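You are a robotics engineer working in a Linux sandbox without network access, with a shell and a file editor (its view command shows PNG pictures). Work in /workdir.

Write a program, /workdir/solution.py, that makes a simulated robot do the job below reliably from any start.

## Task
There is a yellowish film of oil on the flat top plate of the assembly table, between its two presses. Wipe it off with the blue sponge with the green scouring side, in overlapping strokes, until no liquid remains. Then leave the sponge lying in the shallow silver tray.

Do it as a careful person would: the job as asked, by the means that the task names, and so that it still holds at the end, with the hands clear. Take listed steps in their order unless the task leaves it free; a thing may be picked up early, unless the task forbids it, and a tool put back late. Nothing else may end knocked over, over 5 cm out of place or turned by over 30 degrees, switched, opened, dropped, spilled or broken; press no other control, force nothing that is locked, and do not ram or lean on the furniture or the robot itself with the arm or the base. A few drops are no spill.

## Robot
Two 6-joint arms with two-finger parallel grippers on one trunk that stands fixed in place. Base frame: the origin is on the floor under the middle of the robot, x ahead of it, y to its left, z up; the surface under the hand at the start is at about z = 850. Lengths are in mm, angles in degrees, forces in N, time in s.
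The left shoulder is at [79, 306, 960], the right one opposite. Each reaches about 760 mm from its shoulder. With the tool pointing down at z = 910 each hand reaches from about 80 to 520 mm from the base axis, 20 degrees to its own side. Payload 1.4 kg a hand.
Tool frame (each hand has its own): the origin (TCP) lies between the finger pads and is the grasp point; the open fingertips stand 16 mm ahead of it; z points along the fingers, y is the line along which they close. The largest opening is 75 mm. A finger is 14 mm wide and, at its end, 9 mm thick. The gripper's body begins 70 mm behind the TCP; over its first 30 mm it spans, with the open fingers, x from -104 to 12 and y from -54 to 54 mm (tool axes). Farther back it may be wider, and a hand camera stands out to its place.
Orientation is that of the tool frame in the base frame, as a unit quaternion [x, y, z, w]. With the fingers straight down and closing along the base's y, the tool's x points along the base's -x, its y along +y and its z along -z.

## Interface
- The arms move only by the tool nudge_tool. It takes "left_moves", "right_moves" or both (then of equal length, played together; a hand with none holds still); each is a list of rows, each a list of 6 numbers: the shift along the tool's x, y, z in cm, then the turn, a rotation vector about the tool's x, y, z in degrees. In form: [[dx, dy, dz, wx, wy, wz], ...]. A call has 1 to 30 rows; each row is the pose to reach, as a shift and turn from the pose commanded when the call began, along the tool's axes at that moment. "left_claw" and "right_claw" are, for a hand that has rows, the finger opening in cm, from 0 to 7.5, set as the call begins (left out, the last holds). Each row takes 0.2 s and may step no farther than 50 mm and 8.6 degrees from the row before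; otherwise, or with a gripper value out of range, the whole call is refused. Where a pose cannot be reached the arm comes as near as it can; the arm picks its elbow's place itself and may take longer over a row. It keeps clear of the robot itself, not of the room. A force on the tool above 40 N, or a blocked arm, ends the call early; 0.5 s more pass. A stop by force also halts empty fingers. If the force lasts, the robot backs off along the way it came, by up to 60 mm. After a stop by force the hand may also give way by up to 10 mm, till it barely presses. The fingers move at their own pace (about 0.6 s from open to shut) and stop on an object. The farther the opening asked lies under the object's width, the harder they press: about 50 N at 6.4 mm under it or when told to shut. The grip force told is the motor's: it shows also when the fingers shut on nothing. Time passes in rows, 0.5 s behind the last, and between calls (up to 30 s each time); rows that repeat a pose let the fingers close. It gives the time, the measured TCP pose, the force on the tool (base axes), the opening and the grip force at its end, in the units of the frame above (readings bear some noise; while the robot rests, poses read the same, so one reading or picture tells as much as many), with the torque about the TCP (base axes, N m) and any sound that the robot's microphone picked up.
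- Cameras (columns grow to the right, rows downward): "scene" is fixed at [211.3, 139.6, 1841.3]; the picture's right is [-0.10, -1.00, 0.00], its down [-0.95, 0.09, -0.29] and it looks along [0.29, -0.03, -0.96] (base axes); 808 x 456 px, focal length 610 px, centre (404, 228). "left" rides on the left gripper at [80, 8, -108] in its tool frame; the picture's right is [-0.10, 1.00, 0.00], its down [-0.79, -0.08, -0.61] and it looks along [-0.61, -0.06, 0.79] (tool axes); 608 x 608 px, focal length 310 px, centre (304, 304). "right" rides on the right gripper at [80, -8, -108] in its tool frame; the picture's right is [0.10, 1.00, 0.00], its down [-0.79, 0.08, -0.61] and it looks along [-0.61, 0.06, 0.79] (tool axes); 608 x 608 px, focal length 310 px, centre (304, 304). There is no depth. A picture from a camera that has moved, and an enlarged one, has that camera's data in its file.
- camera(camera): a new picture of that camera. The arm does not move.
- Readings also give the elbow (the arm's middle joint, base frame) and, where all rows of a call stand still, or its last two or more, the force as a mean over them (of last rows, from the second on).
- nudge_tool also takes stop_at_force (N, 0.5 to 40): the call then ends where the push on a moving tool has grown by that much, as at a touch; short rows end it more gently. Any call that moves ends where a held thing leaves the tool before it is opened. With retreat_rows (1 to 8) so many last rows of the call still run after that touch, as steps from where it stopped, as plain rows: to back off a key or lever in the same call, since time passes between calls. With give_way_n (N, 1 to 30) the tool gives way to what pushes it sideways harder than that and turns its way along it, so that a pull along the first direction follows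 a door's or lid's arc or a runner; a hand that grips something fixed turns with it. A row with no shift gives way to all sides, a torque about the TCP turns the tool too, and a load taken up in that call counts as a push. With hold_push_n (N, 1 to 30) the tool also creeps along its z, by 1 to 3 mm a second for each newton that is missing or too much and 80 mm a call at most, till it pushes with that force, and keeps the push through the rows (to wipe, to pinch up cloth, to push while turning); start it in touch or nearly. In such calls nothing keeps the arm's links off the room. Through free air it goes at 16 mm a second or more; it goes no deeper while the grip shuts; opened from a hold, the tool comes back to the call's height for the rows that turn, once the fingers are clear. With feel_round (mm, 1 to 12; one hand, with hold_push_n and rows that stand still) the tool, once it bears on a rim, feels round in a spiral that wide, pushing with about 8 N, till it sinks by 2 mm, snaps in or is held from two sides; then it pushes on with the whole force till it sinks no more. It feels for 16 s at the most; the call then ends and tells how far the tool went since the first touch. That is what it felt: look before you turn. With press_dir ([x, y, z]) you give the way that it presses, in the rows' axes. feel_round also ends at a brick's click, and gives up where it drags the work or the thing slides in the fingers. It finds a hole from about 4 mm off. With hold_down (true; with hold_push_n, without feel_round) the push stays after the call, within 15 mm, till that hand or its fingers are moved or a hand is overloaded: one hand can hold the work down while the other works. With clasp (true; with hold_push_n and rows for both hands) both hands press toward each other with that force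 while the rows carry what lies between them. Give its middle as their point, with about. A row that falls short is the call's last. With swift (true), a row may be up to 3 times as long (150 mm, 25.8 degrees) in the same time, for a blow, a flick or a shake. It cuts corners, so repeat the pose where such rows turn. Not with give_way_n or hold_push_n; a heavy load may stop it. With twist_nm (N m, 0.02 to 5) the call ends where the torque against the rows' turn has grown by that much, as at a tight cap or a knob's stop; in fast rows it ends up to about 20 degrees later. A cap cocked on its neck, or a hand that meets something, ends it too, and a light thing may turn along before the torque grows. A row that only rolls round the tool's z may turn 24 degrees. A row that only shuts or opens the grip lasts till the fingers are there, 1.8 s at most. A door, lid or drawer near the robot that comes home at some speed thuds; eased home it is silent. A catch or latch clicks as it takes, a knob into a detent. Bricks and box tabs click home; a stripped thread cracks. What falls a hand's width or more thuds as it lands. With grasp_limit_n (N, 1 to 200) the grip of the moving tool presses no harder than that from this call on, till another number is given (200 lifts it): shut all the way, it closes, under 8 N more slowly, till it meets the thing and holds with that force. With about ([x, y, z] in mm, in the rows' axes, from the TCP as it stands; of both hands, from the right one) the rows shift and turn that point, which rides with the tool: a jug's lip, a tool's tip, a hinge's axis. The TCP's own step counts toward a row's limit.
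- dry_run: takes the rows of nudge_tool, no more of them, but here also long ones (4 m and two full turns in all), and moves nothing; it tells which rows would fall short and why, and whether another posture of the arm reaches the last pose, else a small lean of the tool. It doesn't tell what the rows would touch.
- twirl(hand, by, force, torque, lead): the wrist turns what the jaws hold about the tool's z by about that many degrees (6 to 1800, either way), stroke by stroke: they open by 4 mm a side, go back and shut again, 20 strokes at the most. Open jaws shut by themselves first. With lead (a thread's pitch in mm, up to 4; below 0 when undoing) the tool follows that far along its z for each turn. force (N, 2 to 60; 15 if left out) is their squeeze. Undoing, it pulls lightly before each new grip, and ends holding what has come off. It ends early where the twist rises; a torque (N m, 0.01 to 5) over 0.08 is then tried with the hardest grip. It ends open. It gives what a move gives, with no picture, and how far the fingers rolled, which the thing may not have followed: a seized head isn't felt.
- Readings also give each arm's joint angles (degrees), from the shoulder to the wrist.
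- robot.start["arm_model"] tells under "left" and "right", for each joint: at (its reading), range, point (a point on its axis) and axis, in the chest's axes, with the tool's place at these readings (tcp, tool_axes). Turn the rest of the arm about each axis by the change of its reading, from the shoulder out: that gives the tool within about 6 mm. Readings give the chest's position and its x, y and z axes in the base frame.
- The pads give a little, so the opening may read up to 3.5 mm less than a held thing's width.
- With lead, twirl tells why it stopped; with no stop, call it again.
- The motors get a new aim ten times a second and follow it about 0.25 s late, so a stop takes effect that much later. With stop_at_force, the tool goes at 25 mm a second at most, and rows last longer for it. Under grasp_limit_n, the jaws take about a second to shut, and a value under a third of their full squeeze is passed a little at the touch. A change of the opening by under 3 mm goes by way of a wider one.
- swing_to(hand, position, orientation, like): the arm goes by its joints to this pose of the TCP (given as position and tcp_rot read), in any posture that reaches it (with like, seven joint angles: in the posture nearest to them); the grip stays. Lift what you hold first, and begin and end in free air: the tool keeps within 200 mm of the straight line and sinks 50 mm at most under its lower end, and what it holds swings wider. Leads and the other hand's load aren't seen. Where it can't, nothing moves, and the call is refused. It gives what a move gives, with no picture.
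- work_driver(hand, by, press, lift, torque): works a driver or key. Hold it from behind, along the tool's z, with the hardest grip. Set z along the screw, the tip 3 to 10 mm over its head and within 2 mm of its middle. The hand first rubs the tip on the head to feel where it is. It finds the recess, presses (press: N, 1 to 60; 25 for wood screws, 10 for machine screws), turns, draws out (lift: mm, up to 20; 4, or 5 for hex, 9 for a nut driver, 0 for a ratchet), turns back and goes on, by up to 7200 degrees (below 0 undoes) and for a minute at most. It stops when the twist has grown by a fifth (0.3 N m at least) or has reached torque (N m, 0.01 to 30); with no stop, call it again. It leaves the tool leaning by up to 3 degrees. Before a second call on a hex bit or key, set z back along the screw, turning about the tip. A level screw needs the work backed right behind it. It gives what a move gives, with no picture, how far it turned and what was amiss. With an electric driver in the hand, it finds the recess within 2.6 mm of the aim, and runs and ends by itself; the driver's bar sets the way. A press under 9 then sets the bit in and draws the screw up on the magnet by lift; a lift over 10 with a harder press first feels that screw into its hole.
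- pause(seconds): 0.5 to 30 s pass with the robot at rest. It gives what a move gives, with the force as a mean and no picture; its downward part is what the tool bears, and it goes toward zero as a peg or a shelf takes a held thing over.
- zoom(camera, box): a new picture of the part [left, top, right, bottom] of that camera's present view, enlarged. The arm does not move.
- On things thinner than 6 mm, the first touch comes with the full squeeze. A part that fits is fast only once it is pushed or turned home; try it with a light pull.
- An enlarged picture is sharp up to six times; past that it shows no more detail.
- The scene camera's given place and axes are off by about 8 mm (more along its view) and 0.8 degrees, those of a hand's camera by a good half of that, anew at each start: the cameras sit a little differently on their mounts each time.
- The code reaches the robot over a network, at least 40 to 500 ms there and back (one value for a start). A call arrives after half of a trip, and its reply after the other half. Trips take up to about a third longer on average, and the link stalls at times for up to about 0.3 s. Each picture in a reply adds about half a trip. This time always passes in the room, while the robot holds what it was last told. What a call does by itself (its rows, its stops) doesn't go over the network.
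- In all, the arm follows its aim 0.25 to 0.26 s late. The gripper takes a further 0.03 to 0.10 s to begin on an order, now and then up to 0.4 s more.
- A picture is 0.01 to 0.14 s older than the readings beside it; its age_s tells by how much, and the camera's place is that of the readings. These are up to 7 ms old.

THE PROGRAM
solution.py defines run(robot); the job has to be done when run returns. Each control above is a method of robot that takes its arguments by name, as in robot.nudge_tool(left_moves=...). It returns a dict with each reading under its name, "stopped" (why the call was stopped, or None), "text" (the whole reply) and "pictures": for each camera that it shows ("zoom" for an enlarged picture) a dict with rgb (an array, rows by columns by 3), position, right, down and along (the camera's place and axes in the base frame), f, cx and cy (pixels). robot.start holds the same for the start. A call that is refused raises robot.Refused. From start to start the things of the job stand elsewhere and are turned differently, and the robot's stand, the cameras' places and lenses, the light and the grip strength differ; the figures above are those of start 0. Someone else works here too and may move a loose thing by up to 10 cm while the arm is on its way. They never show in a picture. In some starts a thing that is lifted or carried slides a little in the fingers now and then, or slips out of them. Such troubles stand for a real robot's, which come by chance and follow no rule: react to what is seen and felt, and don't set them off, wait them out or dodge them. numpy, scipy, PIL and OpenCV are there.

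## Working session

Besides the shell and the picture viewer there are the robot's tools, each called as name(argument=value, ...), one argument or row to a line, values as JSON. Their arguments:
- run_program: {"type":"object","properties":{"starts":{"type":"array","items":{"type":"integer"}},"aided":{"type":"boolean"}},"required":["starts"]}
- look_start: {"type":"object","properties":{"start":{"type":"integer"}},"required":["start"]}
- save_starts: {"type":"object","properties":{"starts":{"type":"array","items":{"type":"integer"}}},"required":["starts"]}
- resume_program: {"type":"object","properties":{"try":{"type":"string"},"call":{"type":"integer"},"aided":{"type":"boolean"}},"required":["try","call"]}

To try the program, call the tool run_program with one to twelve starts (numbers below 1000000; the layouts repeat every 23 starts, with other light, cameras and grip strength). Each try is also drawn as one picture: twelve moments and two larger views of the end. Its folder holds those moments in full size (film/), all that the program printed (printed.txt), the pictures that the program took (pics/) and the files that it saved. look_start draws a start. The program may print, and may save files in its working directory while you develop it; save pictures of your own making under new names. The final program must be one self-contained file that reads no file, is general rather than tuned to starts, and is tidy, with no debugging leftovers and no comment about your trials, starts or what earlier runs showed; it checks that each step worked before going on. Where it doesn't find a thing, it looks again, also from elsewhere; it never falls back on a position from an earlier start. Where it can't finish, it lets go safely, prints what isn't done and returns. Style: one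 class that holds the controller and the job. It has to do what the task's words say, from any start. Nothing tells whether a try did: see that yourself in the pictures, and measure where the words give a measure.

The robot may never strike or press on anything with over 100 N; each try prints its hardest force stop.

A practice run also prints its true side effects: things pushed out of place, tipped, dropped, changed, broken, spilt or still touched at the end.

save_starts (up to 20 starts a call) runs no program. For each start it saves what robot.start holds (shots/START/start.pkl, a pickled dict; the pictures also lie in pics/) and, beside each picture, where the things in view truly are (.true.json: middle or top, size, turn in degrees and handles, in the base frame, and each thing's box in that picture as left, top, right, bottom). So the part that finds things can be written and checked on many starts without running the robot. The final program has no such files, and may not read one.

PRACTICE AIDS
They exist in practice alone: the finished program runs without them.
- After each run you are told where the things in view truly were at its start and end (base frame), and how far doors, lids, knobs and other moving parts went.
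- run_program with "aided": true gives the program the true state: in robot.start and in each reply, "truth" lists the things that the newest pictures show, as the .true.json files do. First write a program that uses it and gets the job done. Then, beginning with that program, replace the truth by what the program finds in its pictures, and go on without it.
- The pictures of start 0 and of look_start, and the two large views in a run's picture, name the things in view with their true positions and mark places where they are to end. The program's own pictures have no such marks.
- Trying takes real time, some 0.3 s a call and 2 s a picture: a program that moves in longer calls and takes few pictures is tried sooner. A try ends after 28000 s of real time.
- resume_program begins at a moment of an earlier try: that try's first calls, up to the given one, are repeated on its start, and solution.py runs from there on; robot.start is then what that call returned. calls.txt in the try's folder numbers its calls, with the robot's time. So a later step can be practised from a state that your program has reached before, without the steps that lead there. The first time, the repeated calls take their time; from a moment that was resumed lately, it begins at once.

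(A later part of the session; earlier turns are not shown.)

```bash
cd /workdir/dev; ls; cat mk.sh; cat edit.py; cat parts/a_head.py; cat parts/b_geo.py
```

```text
a.png
b.png
ba.py
ba2.py
cams.pkl
data.pkl
dbg.py
edit.py
enh.py
enum1.py
enum2.py
exp1.py
exp2.py
exp3.py
fit.py
geo.py
kin.py
lib1.py
lib2.py
m1040.png
m862.png
main.py
mk.sh
mont.py
mos.py
o0.png
o1.png
ovl.py
parts
probe.py
sc.py
t.py
t1.py
t2.py
t3.py
t4.py
t5.py
t6.py
t7.py
tips.py
tr.pkl
v2.py
v3.py
v4.py
view.py
#!/bin/bash
cd /workdir/dev; cat parts/*.py > main.py
if [ "$1" = final ]; then cp main.py ../solution.py; fi
if [ "$1" = dbg ]; then cat main.py dbg.py > ../solution.py; fi
A,B,C,D=['/workdir/dev/parts/'+n for n in('a_head.py','b_geo.py','c_vis.py','d_cls.py')]
def sub(path, old, new):
    s=open(path).read(); assert s.count(old)==1,(path,s.count(old),old); open(path,'w').write(s.replace(old,new))
def block(path, first, after, new):
    s=open(path).read(); a=s.index(first); b=s.index(after,a+1); open(path,'w').write(s[:a]+new+s[b:])
"""Wipes the oil film off the assembly table with the sponge and leaves the sponge in the tray.

Lengths are in mm and angles in degrees. Things are located in the frame that the scene camera
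reports; each hand is registered to that frame by its own camera's view of the sponge.
"""
import cv2
import numpy as np
from scipy import fft, ndimage
from scipy.optimize import least_squares
from scipy.spatial import cKDTree
from scipy.spatial.transform import Rotation

HANDS = ("right", "left")
SIDE = {"right": -1, "left": 1}
UP = np.array([0.0, 0.0, 1.0])

# The assembly table. Its frame has the origin on the front edge, midway between the presses.
TABLE_Z = 850.0
TABLE_LEFT_EDGE = 436.0
PRESS_TOP_Z = 1036.0
PRESS_TOPS = [  # x from, x to, y from, y to
    (97, 197, 193, 361), (197, 571, 223, 361), (310, 555, 154, 223), (571, 670, 193, 361),
    (99, 206, -364, -194), (206, 581, -325, -235), (310, 535, -235, -178), (581, 683, -325, -151)]
PRESS_BOLTS = [(x + dx, y + dy) for x, y in ((115, 291), (611, 301), (121, -342), (623, -289))
               for dx in (0, 39.5) for dy in (0, 39.5)]
FIXTURES = np.array([(*top, 1000, 1038) for top in PRESS_TOPS] + [
    (97, 197, 250, 370, 850, 1000), (97, 150, 205, 250, 930, 1000), (83, 198, 241, 398, 850, 872),
    (325, 555, 160, 280, 915, 1000), (333, 533, 175, 280, 1038, 1150),
    (571, 670, 230, 370, 850, 1000),
    (83, 183, -370, -250, 850, 1000), (99, 206, -250, -215, 930, 1000),
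    (58, 173, -383, -216, 850, 872),
    (320, 535, -325, -182, 915, 1000), (318, 533, -290, -205, 1038, 1150),
    (560, 683, -340, -170, 850, 1000),
    (296, 346, -260, -210, 850, 890), (45, 750, -900, -400, 850, 990)], float)

# The loose things, as half sizes.
SPONGE = np.array([47.5, 31.9, 15.0])
SPONGE_GREEN_FROM = 8.4
SPONGE_CORNER = 8.0
SPONGE_REST = 16.0
SPONGE_PINCH = 0.065
TRAY_RIM = np.array([113.5, 58.5])
TRAY_INSIDE = np.array([112.0, 57.0])
TRAY_RIM_Z = 866.0
TRAY_FLOOR_Z = 854.0

# The arms.
ARM_BASE = np.array([60.0, 300.0, 960.0])
SHOULDER, UPPER_ARM, FOREARM, WRIST_LINK = 20.0, 264.0, 252.1, 74.1
STRAIGHT_ELBOW, LEAST_BEND = 13.77, 6.23
WRIST_IN_TOOL = np.array([-44.0, 0.0, -166.3])
JOINT_LOW = np.array([-146.0, -86.0, 22.0, -86.0, 4.0, -116.0])
JOINT_HIGH = np.array([171.0, 116.0, 173.0, 86.0, 176.0, 116.0])
JOINT_SPARE = 1.8  # how far a command may go beyond these
TRUNK = np.array([-200.0, 115.0, -420.0, 420.0, 0.0, 975.0])
UPPER_ARM_RADIUS = 42.0
JOINT_STIFFNESS = np.radians([80e3, 80e3, 80e3, 10e3, 10e3, 10e3])  # N mm per degree
JOINT_LAG = np.array([0.28, 0.8, 0.75, 0.7, 0.5, 0.35])  # how far friction holds a joint back
JAWS_OPEN = 75.0
FINGER_BALLS = np.array(  # x, y of an open finger, z, radius
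    [(0, 42, 8, 8), (-25, 50, -20, 12), (0, 62, -56, 14), (-45, 62, -56, 14), (-92, 62, -56, 14)],
    float)
BODY_BALLS = np.array(
    [(92, 0, -124, 16), (45, 0, -124, 8), (-85, 0, -98, 16)]
    + [(x, y, -76, 14) for x in (0, -45, -92) for y in (-40, 0, 40)]
    + [(-44, 0, z, 31) for z in (-110, -140, -170)], float)
FINGERTIP = np.array([6.0, 38.9, 14.0])
FINGERTIP_OUTLINES = [  # in the right hand's picture: apex; rows under it with left and right edge
    ((220, 262), [(1, -2.1, 2.1), (3, -4, 4.5), (6, -6.4, 4.7), (15, -14, 5.5), (36, -32.2, 4.1)]),
    ((391, 277), [(1, -3, 3), (3, -4, 4.6), (6, -5, 6.8), (15, -7.8, 13.3), (36, -9.4, 29)])]

# The job. Offsets are from the sponge's middle: ahead, to the left, up.
TOOL_TILT = 44.0  # leaning forward gives the reach and keeps the hand under the presses' tops
GRIP = np.array([-26.0, 0.0, 7.0])
POISED = GRIP + (-4, 0, 33)
HOVER = GRIP + (-14, 0, 55)
PRESS_HEIGHT = 26.0
JAWS_HOLD, JAWS_PRESS, JAWS_RELEASE = 55.0, 36.0, 72.0
WIPE_FORCE, DRAG_FORCE = 3.0, 3.0
FREE_HEIGHT, CARRY_HEIGHT = 50.0, 28.0
ROOMY, TIGHT = 25.0, 8.0
NEAREST, WIDEST = 210.0, 380.0  # bounds for the hands, ahead and to the side
FAST, STEADY, SLOW = 25.0, 11.0, 6.0  # mm a row


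# ---------------------------------------------------------------- geometry and kinematics

def wrap(angle, period=360.0):
    return (angle + period / 2) % period - period / 2


def turn(points, angle):
    """Points (x, y) or (x, y, z) turned about the vertical."""
    points, angle = np.asarray(points, float), np.radians(angle)
    cos, sin = np.cos(angle), np.sin(angle)
    x, y = points[..., 0], points[..., 1]
    parts = [x * cos - y * sin, x * sin + y * cos, *np.moveaxis(points[..., 2:], -1, 0)]
    return np.stack(np.broadcast_arrays(*parts), -1)


def from_frame(frame, points):
    """Points given in a level frame (x, y, yaw), in the frame that holds it."""
    frame = np.asarray(frame, float)
    points = turn(points, frame[..., 2])
    points[..., :2] += frame[..., :2]
    return points


def into_frame(frame, points):
    """Points as seen from a level frame (x, y, yaw)."""
    points = np.array(points, float)
    points[..., :2] -= frame[..., :2]
    return turn(points, -frame[..., 2])


def same_place(one, other):
    """Whether two level frames of a thing that is alike at both ends nearly agree."""
    return np.linalg.norm(one[:2] - other[:2]) < 5 and abs(wrap(one[2] - other[2], 180)) < 5


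def attitude(angles):
    """Rotation matrices for (heading, lean to the side, pitch of the nose upward)."""
    angles = np.asarray(angles, float)
    flat = angles.reshape(-1, 3) * [1, 1, -1]
    return Rotation.from_euler("ZXY", flat, degrees=True).as_matrix().reshape(angles.shape + (3,))


def angles_of(rotation):
    flat = Rotation.from_matrix(rotation.reshape(-1, 3, 3)).as_euler("ZXY", degrees=True)
    return (flat * [1, 1, -1]).reshape(rotation.shape[:-1])


def tool_axes(pose):
    """The tool's axes at a pose (x, y, z, heading, lean, tilt); at no tilt it points down."""
    return attitude(pose[..., 3:]) * [-1, 1, -1]


def tool_pose(position, axes):
    return np.concatenate([position, angles_of(axes * [-1, 1, -1])], -1)


def dot(a, b):
    return (a * b).sum(-1)


def solve_arm(hand, position, axes):
    """The joint angles that bring the tool there, and where shoulder, elbow and wrist then are."""
    side = SIDE[hand]
    base = ARM_BASE * [1, side, 1]
    hub = position + axes @ WRIST_IN_TOOL
    swing = np.arctan2(hub[..., 1] - base[1], hub[..., 0] - base[0])
    out = np.stack([np.cos(swing), np.sin(swing), 0 * swing], -1)
    across = np.cross(UP, out)

    def pointing(angle):
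        return np.sin(angle)[..., None] * out + np.cos(angle)[..., None] * UP

    x, z = axes[..., 0], axes[..., 2]
    pitch = np.arctan2(dot(z, out), z[..., 2]) % (2 * np.pi)
    motor = np.cross(pointing(pitch), across)
    shoulder, wrist = base + SHOULDER * out, hub - WRIST_LINK * pointing(pitch)
    ahead, above = dot(wrist - shoulder, out), wrist[..., 2] - base[2]
    cosine = (ahead ** 2 + above ** 2 - UPPER_ARM ** 2 - FOREARM ** 2) / (2 * UPPER_ARM * FOREARM)
    needed = np.arccos(np.clip(cosine, -1, 1)) - 5 * np.maximum(cosine - 1, 0)
    bend, straight = np.maximum(needed, np.radians(LEAST_BEND)), np.radians(STRAIGHT_ELBOW)
    lift = np.arctan2(ahead, above) - np.arctan2(FOREARM * np.sin(bend),
                                                 UPPER_ARM + FOREARM * np.cos(bend))
    joints = np.degrees(np.stack([
        -side * swing, lift, needed + straight, pitch - lift - bend - straight,
        np.pi / 2 + side * np.arcsin(np.clip(dot(z, across), -1, 1)),
        side * np.arctan2(dot(np.cross(motor, x), z), -dot(motor, x))], -1))
    return joints, (shoulder, shoulder + UPPER_ARM * pointing(lift), wrist, hub, motor)


def place_tool(hand, joints):
    """The tool's position and axes at these joint angles."""
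    side = SIDE[hand]
    swing, lift, elbow, flex, lean, roll = np.moveaxis(np.radians(joints), -1, 0)
    pitch, fore = lift + elbow + flex, lift + elbow - np.radians(STRAIGHT_ELBOW)
    links = ((UPPER_ARM, lift), (FOREARM, fore), (WRIST_LINK, pitch))
    ahead = SHOULDER + sum(length * np.sin(angle) for length, angle in links)
    above = sum(length * np.cos(angle) for length, angle in links)
    hub = ARM_BASE * [1, side, 1] + turn(np.stack([ahead, 0 * ahead, above], -1),
                                         np.degrees(-side * swing))
    axes = (Rotation.from_euler("ZYX", np.stack([-side * swing, pitch,
                                                 -side * (lean - np.pi / 2)], -1))
            * Rotation.from_rotvec(np.multiply.outer(-side * roll, UP))).as_matrix()
    return hub - axes @ WRIST_IN_TOOL, axes


def carry_points(position, axes, points):
    """Where points (n, 3) that ride with a frame are, for one or many places of that frame."""
    return position[..., None, :] + points @ np.swapaxes(axes, -1, -2)


def arm_balls(hand, position, axes, jaws):
    """Centres and radii of balls that cover the arm; the two fingertips come first."""
    shoulder, elbow, wrist, hub, motor = solve_arm(hand, position, axes)[1]
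    fingers = FINGER_BALLS - [0, (JAWS_OPEN - jaws) / 2, 0, 0]
    both = np.stack([fingers, fingers * [1, -1, 1, 1]], 1).reshape(-1, 4)
    tool = np.concatenate([both, BODY_BALLS])
    links = [(hub + 45 * motor, 36), (hub + 75 * motor, 36), (wrist, 42),
             ((wrist + hub) / 2 + 35 * motor, 36), (elbow, 50)]
    links += [(elbow + part * (end - elbow), 38) for end in (wrist, shoulder)
              for part in (0.2, 0.4, 0.6, 0.8)]
    centres = [carry_points(position, axes, tool[:, :3]), np.stack([at for at, _ in links], -2)]
    return np.concatenate(centres, -2), np.append(tool[:, 3], [radius for _, radius in links])


def box_distance(points, boxes):
    """Distance from each point to the nearest box (from, to on each axis); negative inside."""
    points = np.asarray(points, np.float32)
    nearest = np.full(points.shape[:-1], np.inf, np.float32)
    for box in np.asarray(boxes, np.float32):
        gaps = [np.maximum(low - points[..., axis], points[..., axis] - high)
                for axis, (low, high) in enumerate(box.reshape(-1, 2))]
        distance = np.sqrt(sum(np.maximum(gap, 0) ** 2 for gap in gaps))
        nearest = np.minimum(nearest, distance + np.minimum(np.maximum.reduce(gaps), 0))
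    return nearest


def segment_distance(points, start, end):
    """Distance from each of some points (n, 3) to a line segment, for one or many segments."""
    offsets, line = points - start[..., None, :], (end - start)[..., None, :]
    along = np.clip(dot(offsets, line) / dot(line, line), 0, 1)
    return np.linalg.norm(offsets - along[..., None] * line, axis=-1)


def rectangle(half, step, centre=(0, 0)):
    """Points round a rectangle, and the direction of each one's normal."""
    points, normals = [], []
    for normal, (depth, length) in zip((0, 90, 180, 270), (half, half[::-1]) * 2):
        along = np.linspace(-length, length, max(2, int(2 * length / step) + 1))
        points.append(turn(np.stack([0 * along + depth, along], -1), normal))
        normals.append(0 * along + normal)
    return np.concatenate(points) + centre, np.concatenate(normals)


def sponge_outline():
    """Points round the sponge's rounded corners, seen from above."""
    arc = turn([SPONGE_CORNER, 0], np.linspace(0, 90, 5)) + SPONGE[:2] - SPONGE_CORNER
    return np.concatenate([arc * [x, y] for x in (-1, 1) for y in (-1, 1)])


def sponge_slab(bottom, pinch=0.0):
    """Points that span the sponge from this height, above its middle, to its top. Fingers that
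    hold it pinch its near end narrower, most of all at the top."""
    outline = sponge_outline()
    inset = outline * (1 - 1 / SPONGE[:2])
    layers = ((inset, bottom), (outline, bottom + 1), (outline, SPONGE[2] - 1), (inset, SPONGE[2]))
    points = np.concatenate([np.c_[ring, np.full(len(ring), z)] for ring, z in layers])
    points[:, 1] *= 1 - pinch * (points[:, 0] < 0) * (0.6 + 0.4 * points[:, 2] / SPONGE[2])
    return points


def tray_margin(tray, sponges):
    """How far inside the tray's walls sponges (x, y, yaw) lie; negative where they stick out."""
    outline = into_frame(tray, from_frame(sponges[..., None, :], sponge_outline()))
    return (TRAY_INSIDE - np.abs(outline)).min((-1, -2))


def tray_gap(tray, sponges):
    """How far outside the tray sponges (x, y, yaw) lie; negative where they overlap it."""
    outline = from_frame(sponges[..., None, :], rectangle(SPONGE[:2], 12)[0])
    box = np.stack([-TRAY_RIM, TRAY_RIM], -1).reshape(1, 4)
    return box_distance(into_frame(tray, outline), box).min(-1)


def beside(sponges, z, offset, turned=0.0):
    """The tilted tool's poses at an offset from sponges (x, y, heading) whose middle is at z."""
    sponges, offset = np.asarray(sponges, float), np.asarray(offset, float)
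    heading = sponges[..., 2] + turned
    shift = turn(offset, heading)
    return np.stack(np.broadcast_arrays(
        sponges[..., 0] + shift[..., 0], sponges[..., 1] + shift[..., 1], z + shift[..., 2],
        wrap(heading), 0.0, TOOL_TILT), -1)


def effort(moves):
    """The size of moves between poses, with a degree counted as three millimetres."""
    return np.linalg.norm(moves * [1, 1, 1, 3, 3, 3], axis=-1)


def shortfall(value, wanted):
    return np.maximum(wanted - value, 0)
```

```bash
cd /workdir/dev; cat parts/c_vis.py
```

```text
# ---------------------------------------------------------------- pictures

def project(picture, points):
    offset = np.asarray(points, float) - picture["position"]
    scale = picture["f"] / np.maximum(offset @ picture["along"], 1.0)
    return np.stack([picture["cx"] + scale * (offset @ picture["right"]),
                     picture["cy"] + scale * (offset @ picture["down"])], -1)


def grid(centre, half, step):
    """A square of points (x, y) about a centre; rows run along x."""
    line = np.arange(-half, half + step / 2, step)
    return np.stack(np.meshgrid(centre[0] + line, centre[1] + line, indexing="ij"), -1)


def top_view(picture, image, cells, z):
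    """An image taken by this camera, laid out on the cells of a level plane."""
    pixels = project(picture, np.dstack([cells, np.full(cells.shape[:2], z)])) - 0.5
    return cv2.remap(image.astype(np.float32), pixels.astype(np.float32), None, cv2.INTER_LINEAR)


def grey_view(picture, cells, z):
    return np.log(top_view(picture, picture["rgb"], cells, z).mean(-1) + 30)


def edge_field(picture, cells, z, faint):
    """Edges in a level plane: their strength, turned by twice the direction of their normal."""
    grey, step = grey_view(picture, cells, z), cells[1, 0, 0] - cells[0, 0, 0]
    slope = (cv2.Scharr(grey, -1, 0, 1) + 1j * cv2.Scharr(grey, -1, 1, 0)) / (32 * step)
    seen = cv2.erode(top_view(picture, picture["seen"], cells, z), np.ones((5, 5))) > 0.99
    return ndimage.gaussian_filter(slope ** 2 / (np.abs(slope) ** 2 + faint ** 2) * seen, 1.0)


def dot_field(picture, cells, z):
    """Places in a level plane that are darker than all of a ring round them."""
    grey = ndimage.gaussian_filter(grey_view(picture, cells, z), 1.0)
    ring = np.abs(np.linalg.norm(grid((0, 0), 4, 1), axis=-1) - 4) < 0.4
    depth = np.maximum(cv2.erode(grey, ring.astype(np.uint8)) - grey, 0)
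    return ndimage.gaussian_filter(ndimage.maximum_filter(np.tanh(depth / 0.08), 3), 1.0)


def correlate(field, cells, points, weights, yaw):
    """How well a pattern of weighted points, turned by yaw, fits the field about each cell."""
    step = cells[1, 0, 0] - cells[0, 0, 0]
    size = fft.next_fast_len(len(field))
    pattern = np.zeros((size, size), np.complex64)
    np.add.at(pattern, tuple(np.round(turn(points, yaw) / step).astype(int).T), weights)
    product = fft.fft2(field.astype(np.complex64), (size, size)) * np.conj(fft.fft2(pattern))
    return fft.ifft2(product).real[:len(field), :len(field)]


def edge_fit(field, cells, outline, yaw):
    points, normals = outline
    return correlate(field, cells, points, np.exp(2j * np.radians(normals + yaw)), yaw) / len(points)


def best_fit(scores_at, cells, centre, reach, yaws):
    """The level frame (x, y, yaw) within reach of a point that scores highest, and its score."""
    best, allowed = (None, -np.inf), np.abs(cells - centre[:2]).max(-1) <= reach
    for yaw in yaws:
        scores = np.where(allowed, scores_at(yaw), -np.inf)
        cell = np.unravel_index(scores.argmax(), scores.shape)
        if scores[cell] > best[1]:
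            best = (np.append(cells[cell], yaw), scores[cell])
    return best


def sponge_colours(rgb):
    """Masks of the scouring side's green and of the foam's blue, whatever the light's colour."""
    colour = np.log(cv2.GaussianBlur(rgb.astype(np.float32), (0, 0), 0.8) + 4)
    tint = colour[..., 1:] - colour[..., :1]
    green, blue = np.moveaxis(tint - np.median(tint[::4, ::4], axis=(0, 1)), -1, 0)
    return (green > 0.22) & (green > blue), (blue > 0.36) & (blue >= green)


def moved_along(picture, distance):
    return {**picture, "position": picture["position"] + distance * picture["along"]}


def find_table(picture):
    """The table's frame, from its edges, presses and bolts; the match's strength; and how far
    along its view the camera has to be moved for the sizes to come out right."""
    middle, cells = np.array([350.0, 0.0]), grid((700, 0), 690, 3)
    tops = [np.reshape(top, (2, 2)) for top in PRESS_TOPS + PRESS_TOPS[::4]]
    outlines = [rectangle(np.ptp(top, axis=1) / 2, 4, top.mean(1) - middle) for top in tops]
    presses = [np.concatenate(part) for part in zip(*outlines)]
    front = [(0, y) for y in np.arange(-400, TABLE_LEFT_EDGE, 4)]
    left = [(x, TABLE_LEFT_EDGE) for x in np.arange(0, 400, 4)]
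    plate = (np.array(front + left) - middle, np.repeat([0, 90], [len(front), len(left)]))

    def match(distance, yaws):
        moved = moved_along(picture, distance)
        high, low = (edge_field(moved, cells, z, 0.01) for z in (PRESS_TOP_Z, TABLE_Z))
        dots = dot_field(moved, cells, PRESS_TOP_Z)
        frame, score = best_fit(
            lambda yaw: (edge_fit(high, cells, presses, yaw) + edge_fit(low, cells, plate, yaw) / 4
                         + correlate(dots, cells, PRESS_BOLTS - middle, 0.025, yaw)),
            cells, (700, 0), 280, yaws)
        return np.append(from_frame(frame, -middle), frame[2]), score, distance

    frame, _, rough = max((match(distance, np.arange(-6, 6.1, 1.5))
                           for distance in range(-30, 31, 12)), key=lambda found: found[1])
    return max((match(rough + distance, frame[2] + np.arange(-1, 1.1, 0.4))
                for distance in range(-8, 9, 4)), key=lambda found: found[1])


def find_tray(picture, centre, reach):
    """The tray's rough frame within reach of a point, from its edges; with the match's strength."""
    cells, rim = grid(centre, reach + 135, 3), rectangle(TRAY_RIM, 3)
    field = edge_field(picture, cells, (TRAY_RIM_Z + TABLE_Z) / 2, 0.03)
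    return best_fit(lambda yaw: edge_fit(field, cells, rim, yaw), cells, centre, reach,
                    np.arange(0, 180, 3.0))


def refine_tray(picture, tray):
    """The tray's frame, from the bright line along its rim in an enlarged picture."""
    cells, (rim, _) = grid(tray, 150, 1), rectangle(TRAY_RIM, 1)
    lines = cv2.morphologyEx(grey_view(picture, cells, TRAY_RIM_Z), cv2.MORPH_TOPHAT, np.ones((5, 5)))
    lines *= top_view(picture, picture["seen"], cells, TRAY_RIM_Z)
    field = ndimage.gaussian_filter(np.tanh(lines / 0.4), 1.0)
    return best_fit(lambda yaw: correlate(field, cells, rim, 1 / len(rim), yaw), cells, tray, 9,
                    tray[2] + np.arange(-4, 4.1, 0.5))[0]


def find_sponge(picture, centre, reach, step, yaws, middle_z):
    """The sponge's frame within reach of a point, from its top; with the share of it seen."""
    cells, z = grid(centre, reach + 70, step), middle_z + SPONGE[2] - 2
    green = top_view(picture, sponge_colours(picture["rgb"])[0], cells, z)
    field = green - (1 - green) * np.maximum(top_view(picture, picture["seen"], cells, z), 0.1)
    face = grid((0, 0), 48, step / 2).reshape(-1, 2)
    core = np.stack([SPONGE_CORNER - SPONGE[:2], SPONGE[:2] - SPONGE_CORNER], -1).reshape(1, 4)
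    face = face[box_distance(face, core) <= SPONGE_CORNER]
    return best_fit(lambda yaw: correlate(field, cells, face, 1 / len(face), yaw), cells, centre,
                    reach, yaws)


def find_oil(picture, cells, bare, least):
    """The cells of bare table that are yellower than the table round them, and not in shadow."""
    colour = cv2.GaussianBlur(top_view(picture, picture["rgb"], cells, TABLE_Z), (0, 0), 1)
    colour = np.log(colour + 10)
    nearest = ndimage.distance_transform_edt(~bare, return_distances=False, return_indices=True)

    def excess(values, zero, scale):
        levels = np.clip(zero + scale * values[tuple(nearest)], 0, 255).astype(np.uint8)
        return values - (cv2.medianBlur(levels, 81).astype(float) - zero) / scale

    yellow = excess(colour @ [0.3, 0.7, -1.0], 100, 300)
    shade = shortfall(excess(colour[..., 1], -420, 120), -0.08)
    return bare & (yellow - 0.5 * shade > least), yellow


def find_fingertips(picture, hand):
    """The pixels of the two open fingertips in a hand's picture, and the weaker match."""
    grey = np.log(picture["rgb"].astype(np.float32).mean(-1) + 10)
    grey = cv2.resize(grey[:, ::-1] if hand == "left" else grey, None, fx=2, fy=2)
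    reach, rows, tips, strengths = 48, np.arange(2, 37, 2.0), [], []
    for apex, outline in FINGERTIP_OUTLINES:
        def window(point):
            column, row = np.round(2 * (apex + point)).astype(int)
            return grey[row - reach:row + reach + 1, column - reach:column + reach + 1]

        outline = np.array(outline)
        probes = [((0, 0), (0, -1.5))] * 5 + [
            ((np.interp(row, outline[:, 0], outline[:, edge]), row), (outward, 0))
            for row in rows for edge, outward in ((1, -1.5), (2, 1.5))]
        scores = np.mean([np.tanh((window(point + normal) - window(point - normal)) / 0.4)
                          for point, normal in np.array(probes)], 0)
        scores = cv2.GaussianBlur(scores, (0, 0), 1.5)
        cell = np.unravel_index(scores.argmax(), scores.shape)
        column, row = apex + (np.array(cell[::-1]) - reach) / 2 + 0.25
        tips.append((grey.shape[1] / 2 - column if hand == "left" else column, row))
        strengths.append(scores.max())
    return np.array(tips), min(strengths)


def sight_line(picture, pixel):
    line = (picture["f"] * picture["along"] + (pixel[0] - picture["cx"]) * picture["right"]
            + (pixel[1] - picture["cy"]) * picture["down"])
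    return line / np.linalg.norm(line)


def outside_hull(pixels, corners):
    """How far pixels lie outside the convex hull of some corners; negative inside."""
    hull = corners[cv2.convexHull(corners.astype(np.float32), returnPoints=False)[:, 0]]
    normals = turn(np.roll(hull, -1, 0) - hull, -90)
    normals /= np.linalg.norm(normals, axis=1, keepdims=True) + 1e-9
    return (pixels @ normals.T - dot(hull, normals)).max(1)


def fit_sponge(picture, centre, axes, pinch=0.0):
    """The sponge's middle and axes, fitted to its outlines in a hand's picture from a guess."""
    green, blue = sponge_colours(picture["rgb"])
    count, labels, stats, middles = cv2.connectedComponentsWithStats(green.astype(np.uint8))
    expected = project(picture, centre + SPONGE[2] * axes[:, 2])
    merit = stats[:, cv2.CC_STAT_AREA] / (1 + np.sum(((middles - expected) / 120) ** 2, axis=1))
    if count < 2 or merit[1:].max() < 250:
        return None
    best = 1 + merit[1:].argmax()
    top = labels == best
    joined = cv2.morphologyEx((top | blue).astype(np.uint8), cv2.MORPH_CLOSE, np.ones((3, 3)))
    labels = cv2.connectedComponents(joined)[1]
    outlines = []
    for mask in (top, labels == np.bincount(labels[top]).argmax()):
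        contours = cv2.findContours(mask.astype(np.uint8), cv2.RETR_EXTERNAL,
                                    cv2.CHAIN_APPROX_NONE)[0]
        contour = max(contours, key=len)[:, 0] + 0.5
        outlines.append(contour[::max(1, len(contour) // 150)])
    slabs = (sponge_slab(SPONGE_GREEN_FROM, pinch), sponge_slab(-SPONGE[2], pinch))

    def turned(change):
        return axes @ Rotation.from_rotvec(change[3:], degrees=True).as_matrix()

    def misfit(change):
        return np.concatenate([
            outside_hull(outline, project(picture, slab @ turned(change).T + centre + change[:3]))
            for slab, outline in zip(slabs, outlines)]) + 0.5

    fit = least_squares(misfit, np.zeros(6), loss="soft_l1", f_scale=2.0, max_nfev=60)
    fit = least_squares(misfit, fit.x, loss="cauchy", f_scale=0.7, max_nfev=60)
    if np.median(np.abs(fit.fun)) > 0.5 + 0.005 * np.ptp(outlines[1], axis=0).max():
        return None
    return centre + fit.x[:3], turned(fit.x)
```

```bash
cd /workdir/dev; sed -n 1,400p parts/d_cls.py
```

```text
class Wiper:
    """The controller and the job. A step that fails raises RuntimeError, and is tried anew."""

    def __init__(self, robot):
        self.robot, self.reading = robot, robot.start
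        self.random = np.random.default_rng(0)
        self.scene, self.scene_error = robot.start["pictures"]["scene"], 0.0
        self.command = {hand: self.read_tool(hand) for hand in HANDS}
        self.sag = {hand: np.zeros(6) for hand in HANDS}
        self.lag = {hand: JOINT_LAG.copy() for hand in HANDS}
        self.last_way = {hand: np.zeros(6) for hand in HANDS}
        self.shift = {hand: np.zeros(3) for hand in HANDS}
        self.twist = {hand: np.eye(3) for hand in HANDS}
        self.jaws = {hand: JAWS_OPEN for hand in HANDS}
        self.camera_place = {hand: self.calibrate_camera(hand) for hand in HANDS}
        self.registered, self.parked, self.at_sponge = set(), set(), set()
        self.table = self.tray = self.sponge = None
        self.grip = None  # the held sponge's middle and axes in the tool's frame
        self.oil = np.empty((0, 2))
        self.clean = False

    # ------------------------------------------------------------ arm control

    def read_tool(self, hand):
        return (np.array(self.reading[hand + "_position"]),
                Rotation.from_quat(self.reading[hand + "_tcp_rot"]).as_matrix())

    def read_joints(self, hand):
        return solve_arm(hand, *self.read_tool(hand))[0]

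    def pose(self, hand):
        position, axes = self.read_tool(hand)
        return tool_pose(position + self.shift[hand], axes @ self.twist[hand])

    def joints_for(self, hand, poses):
        axes = tool_axes(poses) @ self.twist[hand].T
        return solve_arm(hand, poses[..., :3] - self.shift[hand], axes)[0]

    def send(self, hand, joints, jaws=None):
        """Commands a list of joint angles, as rows of tool poses."""
        joints = np.vstack([solve_arm(hand, *self.command[hand])[0],
                            np.clip(joints, JOINT_LOW - JOINT_SPARE, JOINT_HIGH + JOINT_SPARE)])
        positions, axes = place_tool(hand, joints)
        splits = 1 + np.maximum(np.linalg.norm(np.diff(positions, axis=0), axis=1) // 40,
                                np.abs(np.diff(joints, axis=0)).sum(1) // 8).astype(int)
        joints = np.vstack([np.linspace(start, end, count + 1)[1:]
                            for start, end, count in zip(joints, joints[1:], splits)])
        options = {}
        if jaws is not None:
            self.jaws[hand], options = jaws, {hand + "_claw": jaws / 10}
        self.parked.discard(hand)
        for part in np.array_split(joints, 1 + len(joints) // 29):
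            positions, axes = place_tool(hand, np.vstack([part, part[-1]]))
            origin, frame = self.command[hand]
            rows = np.hstack([(positions - origin) @ frame / 10,
                              Rotation.from_matrix(frame.T @ axes).as_rotvec(degrees=True)])
            self.reading = self.robot.nudge_tool(**{hand + "_moves": rows.tolist()}, **options)
            self.command[hand], options = (positions[-1], axes[-1]), {}
            if self.reading["stopped"]:
                self.command[hand] = self.read_tool(hand)
                raise RuntimeError(f"the {hand} arm was stopped: {self.reading['stopped']}")
            if "out of reach" in self.reading["text"]:
                lead = self.sag[hand] + self.last_way[hand] * self.lag[hand]
                self.command[hand] = place_tool(hand, self.read_joints(hand) + lead)
                raise RuntimeError(f"the {hand} arm fell short")

    def follow(self, hand, poses, step, press=(0.0, 0.0), jaws=None):
        """Moves along straight lines through poses, leading each soft joint by its friction and
        by what it yields to a downward press (N, at the beginning and at the end)."""
        poses = np.vstack([self.pose(hand), poses])
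        legs = np.diff(poses, axis=0)
        counts = np.maximum(np.linalg.norm(legs[:, :3], axis=1) / step,
                            np.linalg.norm(legs[:, 3:], axis=1) / (step / 4))
        counts = np.maximum(np.ceil(counts), 1 + np.ceil(np.ptp(press))).astype(int)
        path = np.vstack([poses[0]] + [np.linspace(start, end, count + 1)[1:]
                                       for start, end, count in zip(poses, poses[1:], counts)])
        joints = self.joints_for(hand, path)
        way, turning_point, leads = self.last_way[hand], joints[0], []
        for angles in joints[1:]:
            moves = np.abs(angles - turning_point) > 0.1
            way = np.where(moves, np.sign(angles - turning_point), way)
            turning_point = np.where(moves, angles, turning_point)
            leads.append(self.sag[hand] + way * self.lag[hand])
        self.last_way[hand], joints = way, joints[1:]
        heights = place_tool(hand, joints)[0][:, 2]
        levers = np.stack([place_tool(hand, joints + change)[0][:, 2] - heights
                           for change in np.eye(6)], -1) * 180 / np.pi
        forces = np.linspace(*press, len(joints) + 1)[1:, None]
        self.send(hand, joints + leads - forces * levers / JOINT_STIFFNESS, jaws)

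    def settle(self, hand, pose, tolerance):
        """Corrects the arm, in free air, until it reads the pose; learns its sag and friction."""
        goal = np.clip(self.joints_for(hand, pose), JOINT_LOW, JOINT_HIGH)
        for attempt in range(6):
            way, angles = self.last_way[hand], self.read_joints(hand)
            aim = solve_arm(hand, *self.command[hand])[0]
            surprise = np.clip(aim - angles - self.sag[hand] - way * self.lag[hand], -1, 1)
            self.sag[hand] = np.clip(self.sag[hand] + surprise / 2, -2, 2)
            self.lag[hand] = np.clip(self.lag[hand] + way * surprise / 2, 0, 3 * JOINT_LAG)
            miss = np.linalg.norm(place_tool(hand, goal)[0] - self.read_tool(hand)[0])
            if attempt == 5 or (miss < tolerance and np.abs(goal - angles).max() < tolerance / 2):
                break
            off = np.abs(goal - angles) > tolerance * np.array([1, 1, 1, 2, 2, 4]) / 20
            way = self.last_way[hand] = np.where(off, np.sign(goal - angles), way)
            self.send(hand, [np.where(off, goal + self.sag[hand] + way * self.lag[hand], aim)])
        if miss > tolerance + 10:
            raise RuntimeError(f"the {hand} hand did not get where it was sent")

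    def go(self, hand, pose, step, tolerance, jaws=None):
        self.follow(hand, pose, step, jaws=jaws)
        self.settle(hand, pose, tolerance)

    def set_jaws(self, hand, jaws):
        self.send(hand, [solve_arm(hand, *self.command[hand])[0]] * 3, jaws)

    # ------------------------------------------------------------ planning

    def minimise(self, cost, low, high, count=400, rounds=8):
        """The cheapest point between two bounds and its cost, by a narrowing random search."""
        low, high = np.array(low, float), np.array(high, float)
        points = np.vstack([(low + high) / 2, self.random.uniform(low, high, (4 * count, len(low)))])
        for level in range(rounds):
            costs = cost(points)
            best = points[np.argsort(costs)[:count // 12]]
            noise = self.random.normal(0, 0.14 * 0.65 ** level, (count, len(low))) * (high - low)
            points = np.vstack([best, np.clip(self.random.choice(best, count) + noise, low, high)])
        return best[0], costs.min()

    def balls(self, hand, poses, jaws):
        shift = self.shift[hand]
        centres, radii = arm_balls(hand, poses[..., :3] - shift, tool_axes(poses), jaws)
        return centres + shift, radii

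    def robot_room(self, hand, poses, centres, radii):
        """The least room that an arm's balls leave to the rest of the robot and to joint limits."""
        other, = set(HANDS) - {hand}
        around, sizes = self.balls(other, self.pose(other), self.jaws[other])
        box = np.stack([(around.T - sizes).min(1), (around.T + sizes).max(1)], -1).ravel()
        joints = self.joints_for(hand, poses)
        shoulder, elbow = solve_arm(hand, poses[..., :3] - self.shift[hand], tool_axes(poses))[1][:2]
        count = 2 * len(FINGER_BALLS) + len(BODY_BALLS)
        tool = centres[..., :count, :] - self.shift[hand]
        own = np.minimum(segment_distance(tool, shoulder, elbow) - UPPER_ARM_RADIUS,
                         box_distance(tool, [TRUNK]))
        rooms = (box_distance(centres, [box]) - radii, own - radii[:count] + TIGHT,
                 TIGHT + 4 * np.minimum(joints - JOINT_LOW - 1, JOINT_HIGH - joints))
        return np.min([room.min(-1) for room in rooms], 0)

    def room(self, hand, poses, jaws, height=None, grip=None):
        """The least room that poses leave: to the presses, the table, the tray and the robot.
        With a height, all of the hand and its load has to stay that far up."""
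        centres, radii = self.balls(hand, poses, jaws)
        rooms = [self.robot_room(hand, poses, centres, radii)[..., None]]
        if grip is not None:
            corners = rectangle(SPONGE[:2], 50)[0]
            corners = np.c_[corners, np.full(len(corners), -SPONGE_REST)] @ grip[1].T + grip[0]
            load = carry_points(poses[..., :3], tool_axes(poses), corners)
            centres, radii = np.concatenate([centres, load], -2), np.append(radii, 0 * corners[:, 0])
        local = into_frame(self.table, centres)
        rooms.append(box_distance(local, FIXTURES) - radii)
        above = np.hypot(shortfall(local[..., 0], 0), local[..., 2] - TABLE_Z)
        above = np.where(local[..., 2] > TABLE_Z, above, local[..., 2] - TABLE_Z) - radii
        rooms.append(above[..., 2:] if height is None else above + ROOMY - height)
        if self.tray is not None:
            tray = [(-TRAY_RIM[0], TRAY_RIM[0], -TRAY_RIM[1], TRAY_RIM[1], TABLE_Z, TRAY_RIM_Z)]
            camera = slice(2 * len(FINGER_BALLS), 2 * len(FINGER_BALLS) + 2)
            rooms.append(box_distance(into_frame(self.tray, centres[..., camera, :]), tray)
                         - radii[camera] + TIGHT)
        return np.min([room.min(-1) for room in rooms], 0)

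    def hiding(self, hand, poses, targets):
        """How much an arm at these poses, with its load, is in the way of the scene camera's view
        of some points of the table."""
        camera = self.scene_camera()
        centres, radii = self.balls(hand, poses, self.jaws[hand])
        if self.grip is not None:
            sponge = carry_points(poses[:, :3], tool_axes(poses), self.grip[0][None])
            centres, radii = np.hstack([centres, sponge]), np.append(radii, 50)
        pixels = project(camera, np.c_[targets, np.full(len(targets), TABLE_Z)])
        scale = camera["f"] / ((centres - camera["position"]) @ camera["along"])
        apart = np.linalg.norm(project(camera, centres)[:, :, None] - pixels, axis=-1)
        return shortfall((apart / scale[..., None] - radii[:, None]).min(1), 35).mean(1)

    def travel(self, hand, goal, tolerance=4.0, jaws=None):
        """Goes to a pose round the presses; a held sponge stays low and over the table."""
        start, holding = self.pose(hand), self.grip is not None
        height = CARRY_HEIGHT if holding else FREE_HEIGHT
        wanted = ROOMY if hand in self.registered else 2 * ROOMY
        spread = np.array([110, 110, 20, 35, 12, 12] if holding else [150, 150, 70, 45, 15, 25])
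        parts, widest = np.linspace(0, 1, 9)[1:, None], max(abs(start[1]), WIDEST)

        def route(detours):
            ends = np.zeros((len(detours), 1, 6))
            poses = np.linspace(start, goal, 4) + np.hstack([ends, detours.reshape(-1, 2, 6), ends])
            poses[:, 1:3, :2] = np.clip(poses[:, 1:3, :2], (NEAREST, -widest), (np.inf, widest))
            legs = np.diff(poses, axis=1)
            return poses[:, :-1, None] + parts * legs[:, :, None], effort(legs)

        def cost(detours):
            samples, lengths = route(detours)
            room = self.room(hand, samples, self.jaws[hand], height + ROOMY - wanted, self.grip)
            trouble = (shortfall(room, wanted) / 5) ** 2
            if holding:
                trouble += (shortfall(into_frame(self.table, samples[..., :2])[..., 0], 15) / 5) ** 2
            return dot(lengths, 1 + trouble.mean(-1))

        least = min(self.room(hand, np.array([start, goal]), self.jaws[hand]).min() - 4, TIGHT)
        for scale in (1.0, 1.5, 2.0):
            detour, limits = np.zeros(12), scale * np.tile(spread, 2)
            if scale > 1 or cost(detour[None])[0] > 1.3 * effort(goal - start):
                detour = self.minimise(cost, -limits, limits, 72, 10)[0]
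            samples = route(detour[None])[0][0]
            if self.room(hand, samples, self.jaws[hand]).min() > least:
                self.follow(hand, samples[:, -1], STEADY if holding else FAST, jaws=jaws)
                self.settle(hand, goal, tolerance)
                return
        raise RuntimeError(f"there is no free way for the {hand} hand")

    def work_area(self):
        return from_frame(self.table, grid((240, 0), 200, 50).reshape(-1, 2))

    def park(self, hand):
        """Takes an empty hand off the table and out of the scene camera's view of it."""
        here = self.pose(hand)

        def poses(points):
            return np.insert(points, 4, 0, axis=-1) * [1, SIDE[hand], 1, SIDE[hand], 1, 1]

        def cost(points):
            room = self.room(hand, poses(points), JAWS_OPEN, FREE_HEIGHT - 2 * ROOMY)
            return (shortfall(room, 3 * ROOMY) + 20 * self.hiding(hand, poses(points), self.work_area())
                    + 0.02 * effort(poses(points) - here) + 0.1 * (points[:, 0] - points[:, 1]))

        best = self.minimise(cost, (NEAREST, 120, 925, -70, 0), (340, WIDEST, 1000, 40, 30), 96, 7)[0]
        self.travel(hand, poses(best), 15.0)
        position, axes = self.command[hand]
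        self.reading = self.robot.swing_to(
            hand=hand, position=position.tolist(), like=self.reading[hand + "_joint angles"],
            orientation=Rotation.from_matrix(axes).as_quat().tolist())
        self.parked.add(hand)

    def sponge_z(self, sponge):
        in_tray = tray_gap(self.tray, sponge) < -2
        return SPONGE_REST + np.where(in_tray, TRAY_FLOOR_Z, TABLE_Z)

    def grasp_room(self, hand, sponges):
        """The room for grasping sponges (x, y, heading) along their heading."""
        z = self.sponge_z(sponges)
        poses = np.stack([beside(sponges, z, offset) for offset in (GRIP, HOVER)], -2)
        return self.room(hand, poses, JAWS_OPEN).min(-1)

    def free_floor(self, sponges):
        """How far sponges (x, y, yaw) lie from the presses' feet, the tray and the table's edge."""
        outline = into_frame(self.table, from_frame(sponges[..., None, :], sponge_outline()))
        feet = FIXTURES[FIXTURES[:, 4] == TABLE_Z, :4]
        return np.min([box_distance(outline, feet).min(-1), outline[..., 0].min(-1) + 10,
                       tray_gap(self.tray, sponges)], 0)

    def plan_place(self, hand, grip):
        """The tool's poses over the tray and for letting go, and what they cost."""
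        visible = self.visible(self.scene_camera(), ())

        def plan(points):
            lying = np.c_[from_frame(self.tray, points[:, :2]), points[:, 2]]
            axes = attitude(points[:, 2:])
            lowest = np.abs(axes[:, 2, :2]) @ (SPONGE[:2] - 3)
            middle = np.c_[lying[:, :2], TRAY_FLOOR_Z + lowest] + SPONGE_REST * axes[..., 2]
            tool = axes @ grip[1].T
            down = tool_pose(middle - tool @ grip[0], tool)
            over = down + np.append(UP * (TABLE_Z + CARRY_HEIGHT - TRAY_FLOOR_Z), (0, 0, 0))
            return lying, np.stack([over, down], 1)

        def cost(points):
            lying, poses = plan(points)
            margin, room = tray_margin(self.tray, lying), self.room(hand, poses, JAWS_RELEASE).min(1)
            top = from_frame(lying[:, None], np.c_[sponge_outline()[::5], [TRAY_RIM_Z + 16] * 4])
            hidden = 1 - self.look_up(visible, project(self.scene_camera(), top)).mean(1)
            return (0.3 * shortfall(margin, 22) + shortfall(margin, 11) + 2 * shortfall(margin, 4)
                    + 0.3 * shortfall(room, ROOMY) + shortfall(room, 14) + 4 * shortfall(room, TIGHT)
                    + 0.25 * np.linalg.norm(points[:, 3:], axis=1) + 5 * hidden)

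        limits = np.array([75, 30, 90, 22, 15])
        best, price = self.minimise(cost, -limits, limits, 600, 10)
        return plan(best[None])[1][0], price

    def plan_drag(self, hand, goal_cost):
        """Where to press on the sponge's top, where to draw it to, and what that costs."""
        z, parts = self.sponge_z(self.sponge), np.linspace(0, 1, 4)[:, None]

        def plan(points):
            sponges = self.sponge + parts * points[:, None, :3]
            pressed = np.concatenate([from_frame(sponges, points[:, None, 3:5]),
                                      points[:, None, 5:] + sponges[..., 2:] - self.sponge[2]], -1)
            hover = beside(pressed[:, :1], z, HOVER)
            return sponges, np.concatenate([hover, beside(pressed, z, UP * PRESS_HEIGHT)], 1)

        def cost(points):
            sponges, poses = plan(points)
            room = self.room(hand, poses, JAWS_PRESS).min(1)
            tips = points[:, None, 3:5] + turn([(6, 20), (6, -20)], points[:, 5:] - self.sponge[2])
            on_top = (SPONGE[:2] - np.abs(tips)).min((1, 2))
            return (0.5 * shortfall(room, 1.3 * ROOMY) + 3 * shortfall(room, 14)
                    + 2 * shortfall(on_top, 10) + 0.08 * np.linalg.norm(points[:, 3:5], axis=1)
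                    + 0.03 * np.linalg.norm(points[:, :3] * [1, 1, 2], axis=1) + goal_cost(sponges))

        limits = np.array([170, 170, 75, 34, 20, 110])
        best, price = self.minimise(cost, -limits, limits, 360, 10)
        return plan(best[None])[1][0], price

    def plan_strokes(self, hand):
        """A zigzag of overlapping sideways strokes over all oil seen, as poses of the tool."""
        middle, best = (self.oil.min(0) + self.oil.max(0)) / 2, (np.inf, None)
        shares = np.linspace(1, 0, 21)
        for heading in np.arange(-60.0, 61.0, 5.0):
            spread = turn(self.oil - middle, -heading)
            low, high = spread.min(0) - (-10, 48), spread.max(0) + (-10, 48)
            lanes = np.linspace(low[0], high[0], max(3, 1 + int(np.ceil((high[0] - low[0]) / 24))))
            ends = np.array([(lane, side) for index, lane in enumerate(lanes)
                             for side in (low[1], high[1])[::1 - 2 * (index % 2)]])
            places = middle + turn(ends[:, None] * shares[:, None], heading)
            sponges = np.dstack([places, np.full(places.shape[:2], heading)])
            poses = self.holding_poses(sponges, 0.0)
            room = self.room(hand, poses, JAWS_HOLD)
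            trouble = (shortfall(self.free_floor(sponges), 7) + shortfall(room, 15)
                       + 0.05 * shortfall(room, ROOMY) + 12 * (1 - shares))
            price = trouble.min(1).sum() + 0.03 * abs(heading - self.pose(hand)[3])
            if price < best[0]:
                best = (price, poses[np.arange(len(ends)), trouble.argmin(1)])
        return best[1]

    def holding_poses(self, sponges, height):
        """The tool's poses that hold the sponge level at (x, y, heading), this far up."""
        tool = attitude(sponges[..., 2:] * [1, 0, 0]) @ self.grip[1].T
        middle = np.concatenate([sponges[..., :2], 0 * sponges[..., 2:]], -1)
        return tool_pose(middle + UP * (TABLE_Z + SPONGE_REST + height) - tool @ self.grip[0], tool)

    # ------------------------------------------------------------ looking

    def in_tool_frame(self, hand, picture):
        position, axes = self.read_tool(hand)
        return {**picture, "position": (picture["position"] - position) @ axes,
                **{name: picture[name] @ axes for name in ("right", "down", "along")}}

    def calibrate_camera(self, hand):
        """The hand camera's place on the tool, from where it sees the open fingertips."""
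        picture = self.in_tool_frame(hand, self.robot.start["pictures"][hand])
        pixels, strength = find_fingertips(picture, hand)
        lines = [sight_line(picture, pixel) for pixel in pixels]
        across = [np.eye(3) - np.outer(line, line) for line in lines]
        tips = [FINGERTIP * [1, side * SIDE[hand], 1] for side in (1, -1)]
        place = np.linalg.solve(sum(across), sum(a @ tip for a, tip in zip(across, tips)))
        trusted = strength > 0.3 and np.linalg.norm(place - picture["position"]) < 16
        return place if trusted else picture["position"]

    def hand_picture(self, hand):
        """A new picture of a hand's camera, with the camera's data in the tool's frame."""
        picture = self.robot.camera(camera=hand)["pictures"][hand]
        return {**self.in_tool_frame(hand, picture), "position": self.camera_place[hand]}

    def scene_camera(self):
        return moved_along(self.scene, self.scene_error)

    def visible(self, picture, hands):
        """The part of a picture in which neither presses nor these arms hide the table."""
        mask = np.ones(picture["rgb"].shape[:2], np.float32)
        for box in FIXTURES if self.table is not None else ():
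            corners = np.stack(np.meshgrid(*box.reshape(3, 2)), -1).reshape(8, 3)
            corners = from_frame(self.table, corners)
            if ((corners - picture["position"]) @ picture["along"]).min() > 50:
                hull = cv2.convexHull(project(picture, corners).astype(np.int32))
                cv2.fillConvexPoly(mask, hull, 0)
        for hand in hands:
            centres, radii = self.balls(hand, self.pose(hand), self.jaws[hand])
            depths = (centres - picture["position"]) @ picture["along"]
            for pixel, radius, depth in zip(project(picture, centres), radii + 14, depths):
                cv2.circle(mask, pixel.astype(int).tolist(), int(radius * picture["f"] / depth), 0, -1)
        return mask

    @staticmethod
    def look_up(mask, pixels):
        return ndimage.map_coordinates(mask, [pixels[..., 1], pixels[..., 0]], order=0)

    def scene_picture(self, centre=None, radius=0.0):
        """A new picture of the scene camera; enlarged, if a place on the table is given."""
        if centre is None:
            picture = self.robot.camera(camera="scene")["pictures"]["scene"]
        else:
            point, size = np.append(centre[:2], TABLE_Z), np.array(self.scene["rgb"].shape[1::-1])
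            half = radius * self.scene["f"] / ((point - self.scene["position"]) @ self.scene["along"])
            half = np.minimum(half * size / size[1], size / 2)
            middle = np.clip(project(self.scene_camera(), point), half, size - half)
            box = np.round(np.append(middle - half, middle + half)).astype(int).tolist()
            picture = self.robot.zoom(camera="scene", box=box)["pictures"]["zoom"]
        picture = moved_along(picture, self.scene_error)
        return {**picture, "seen": self.visible(picture, HANDS)}

    def views(self):
        """Pictures in which to look for a thing: the scene camera's, then a hand's from above."""
```

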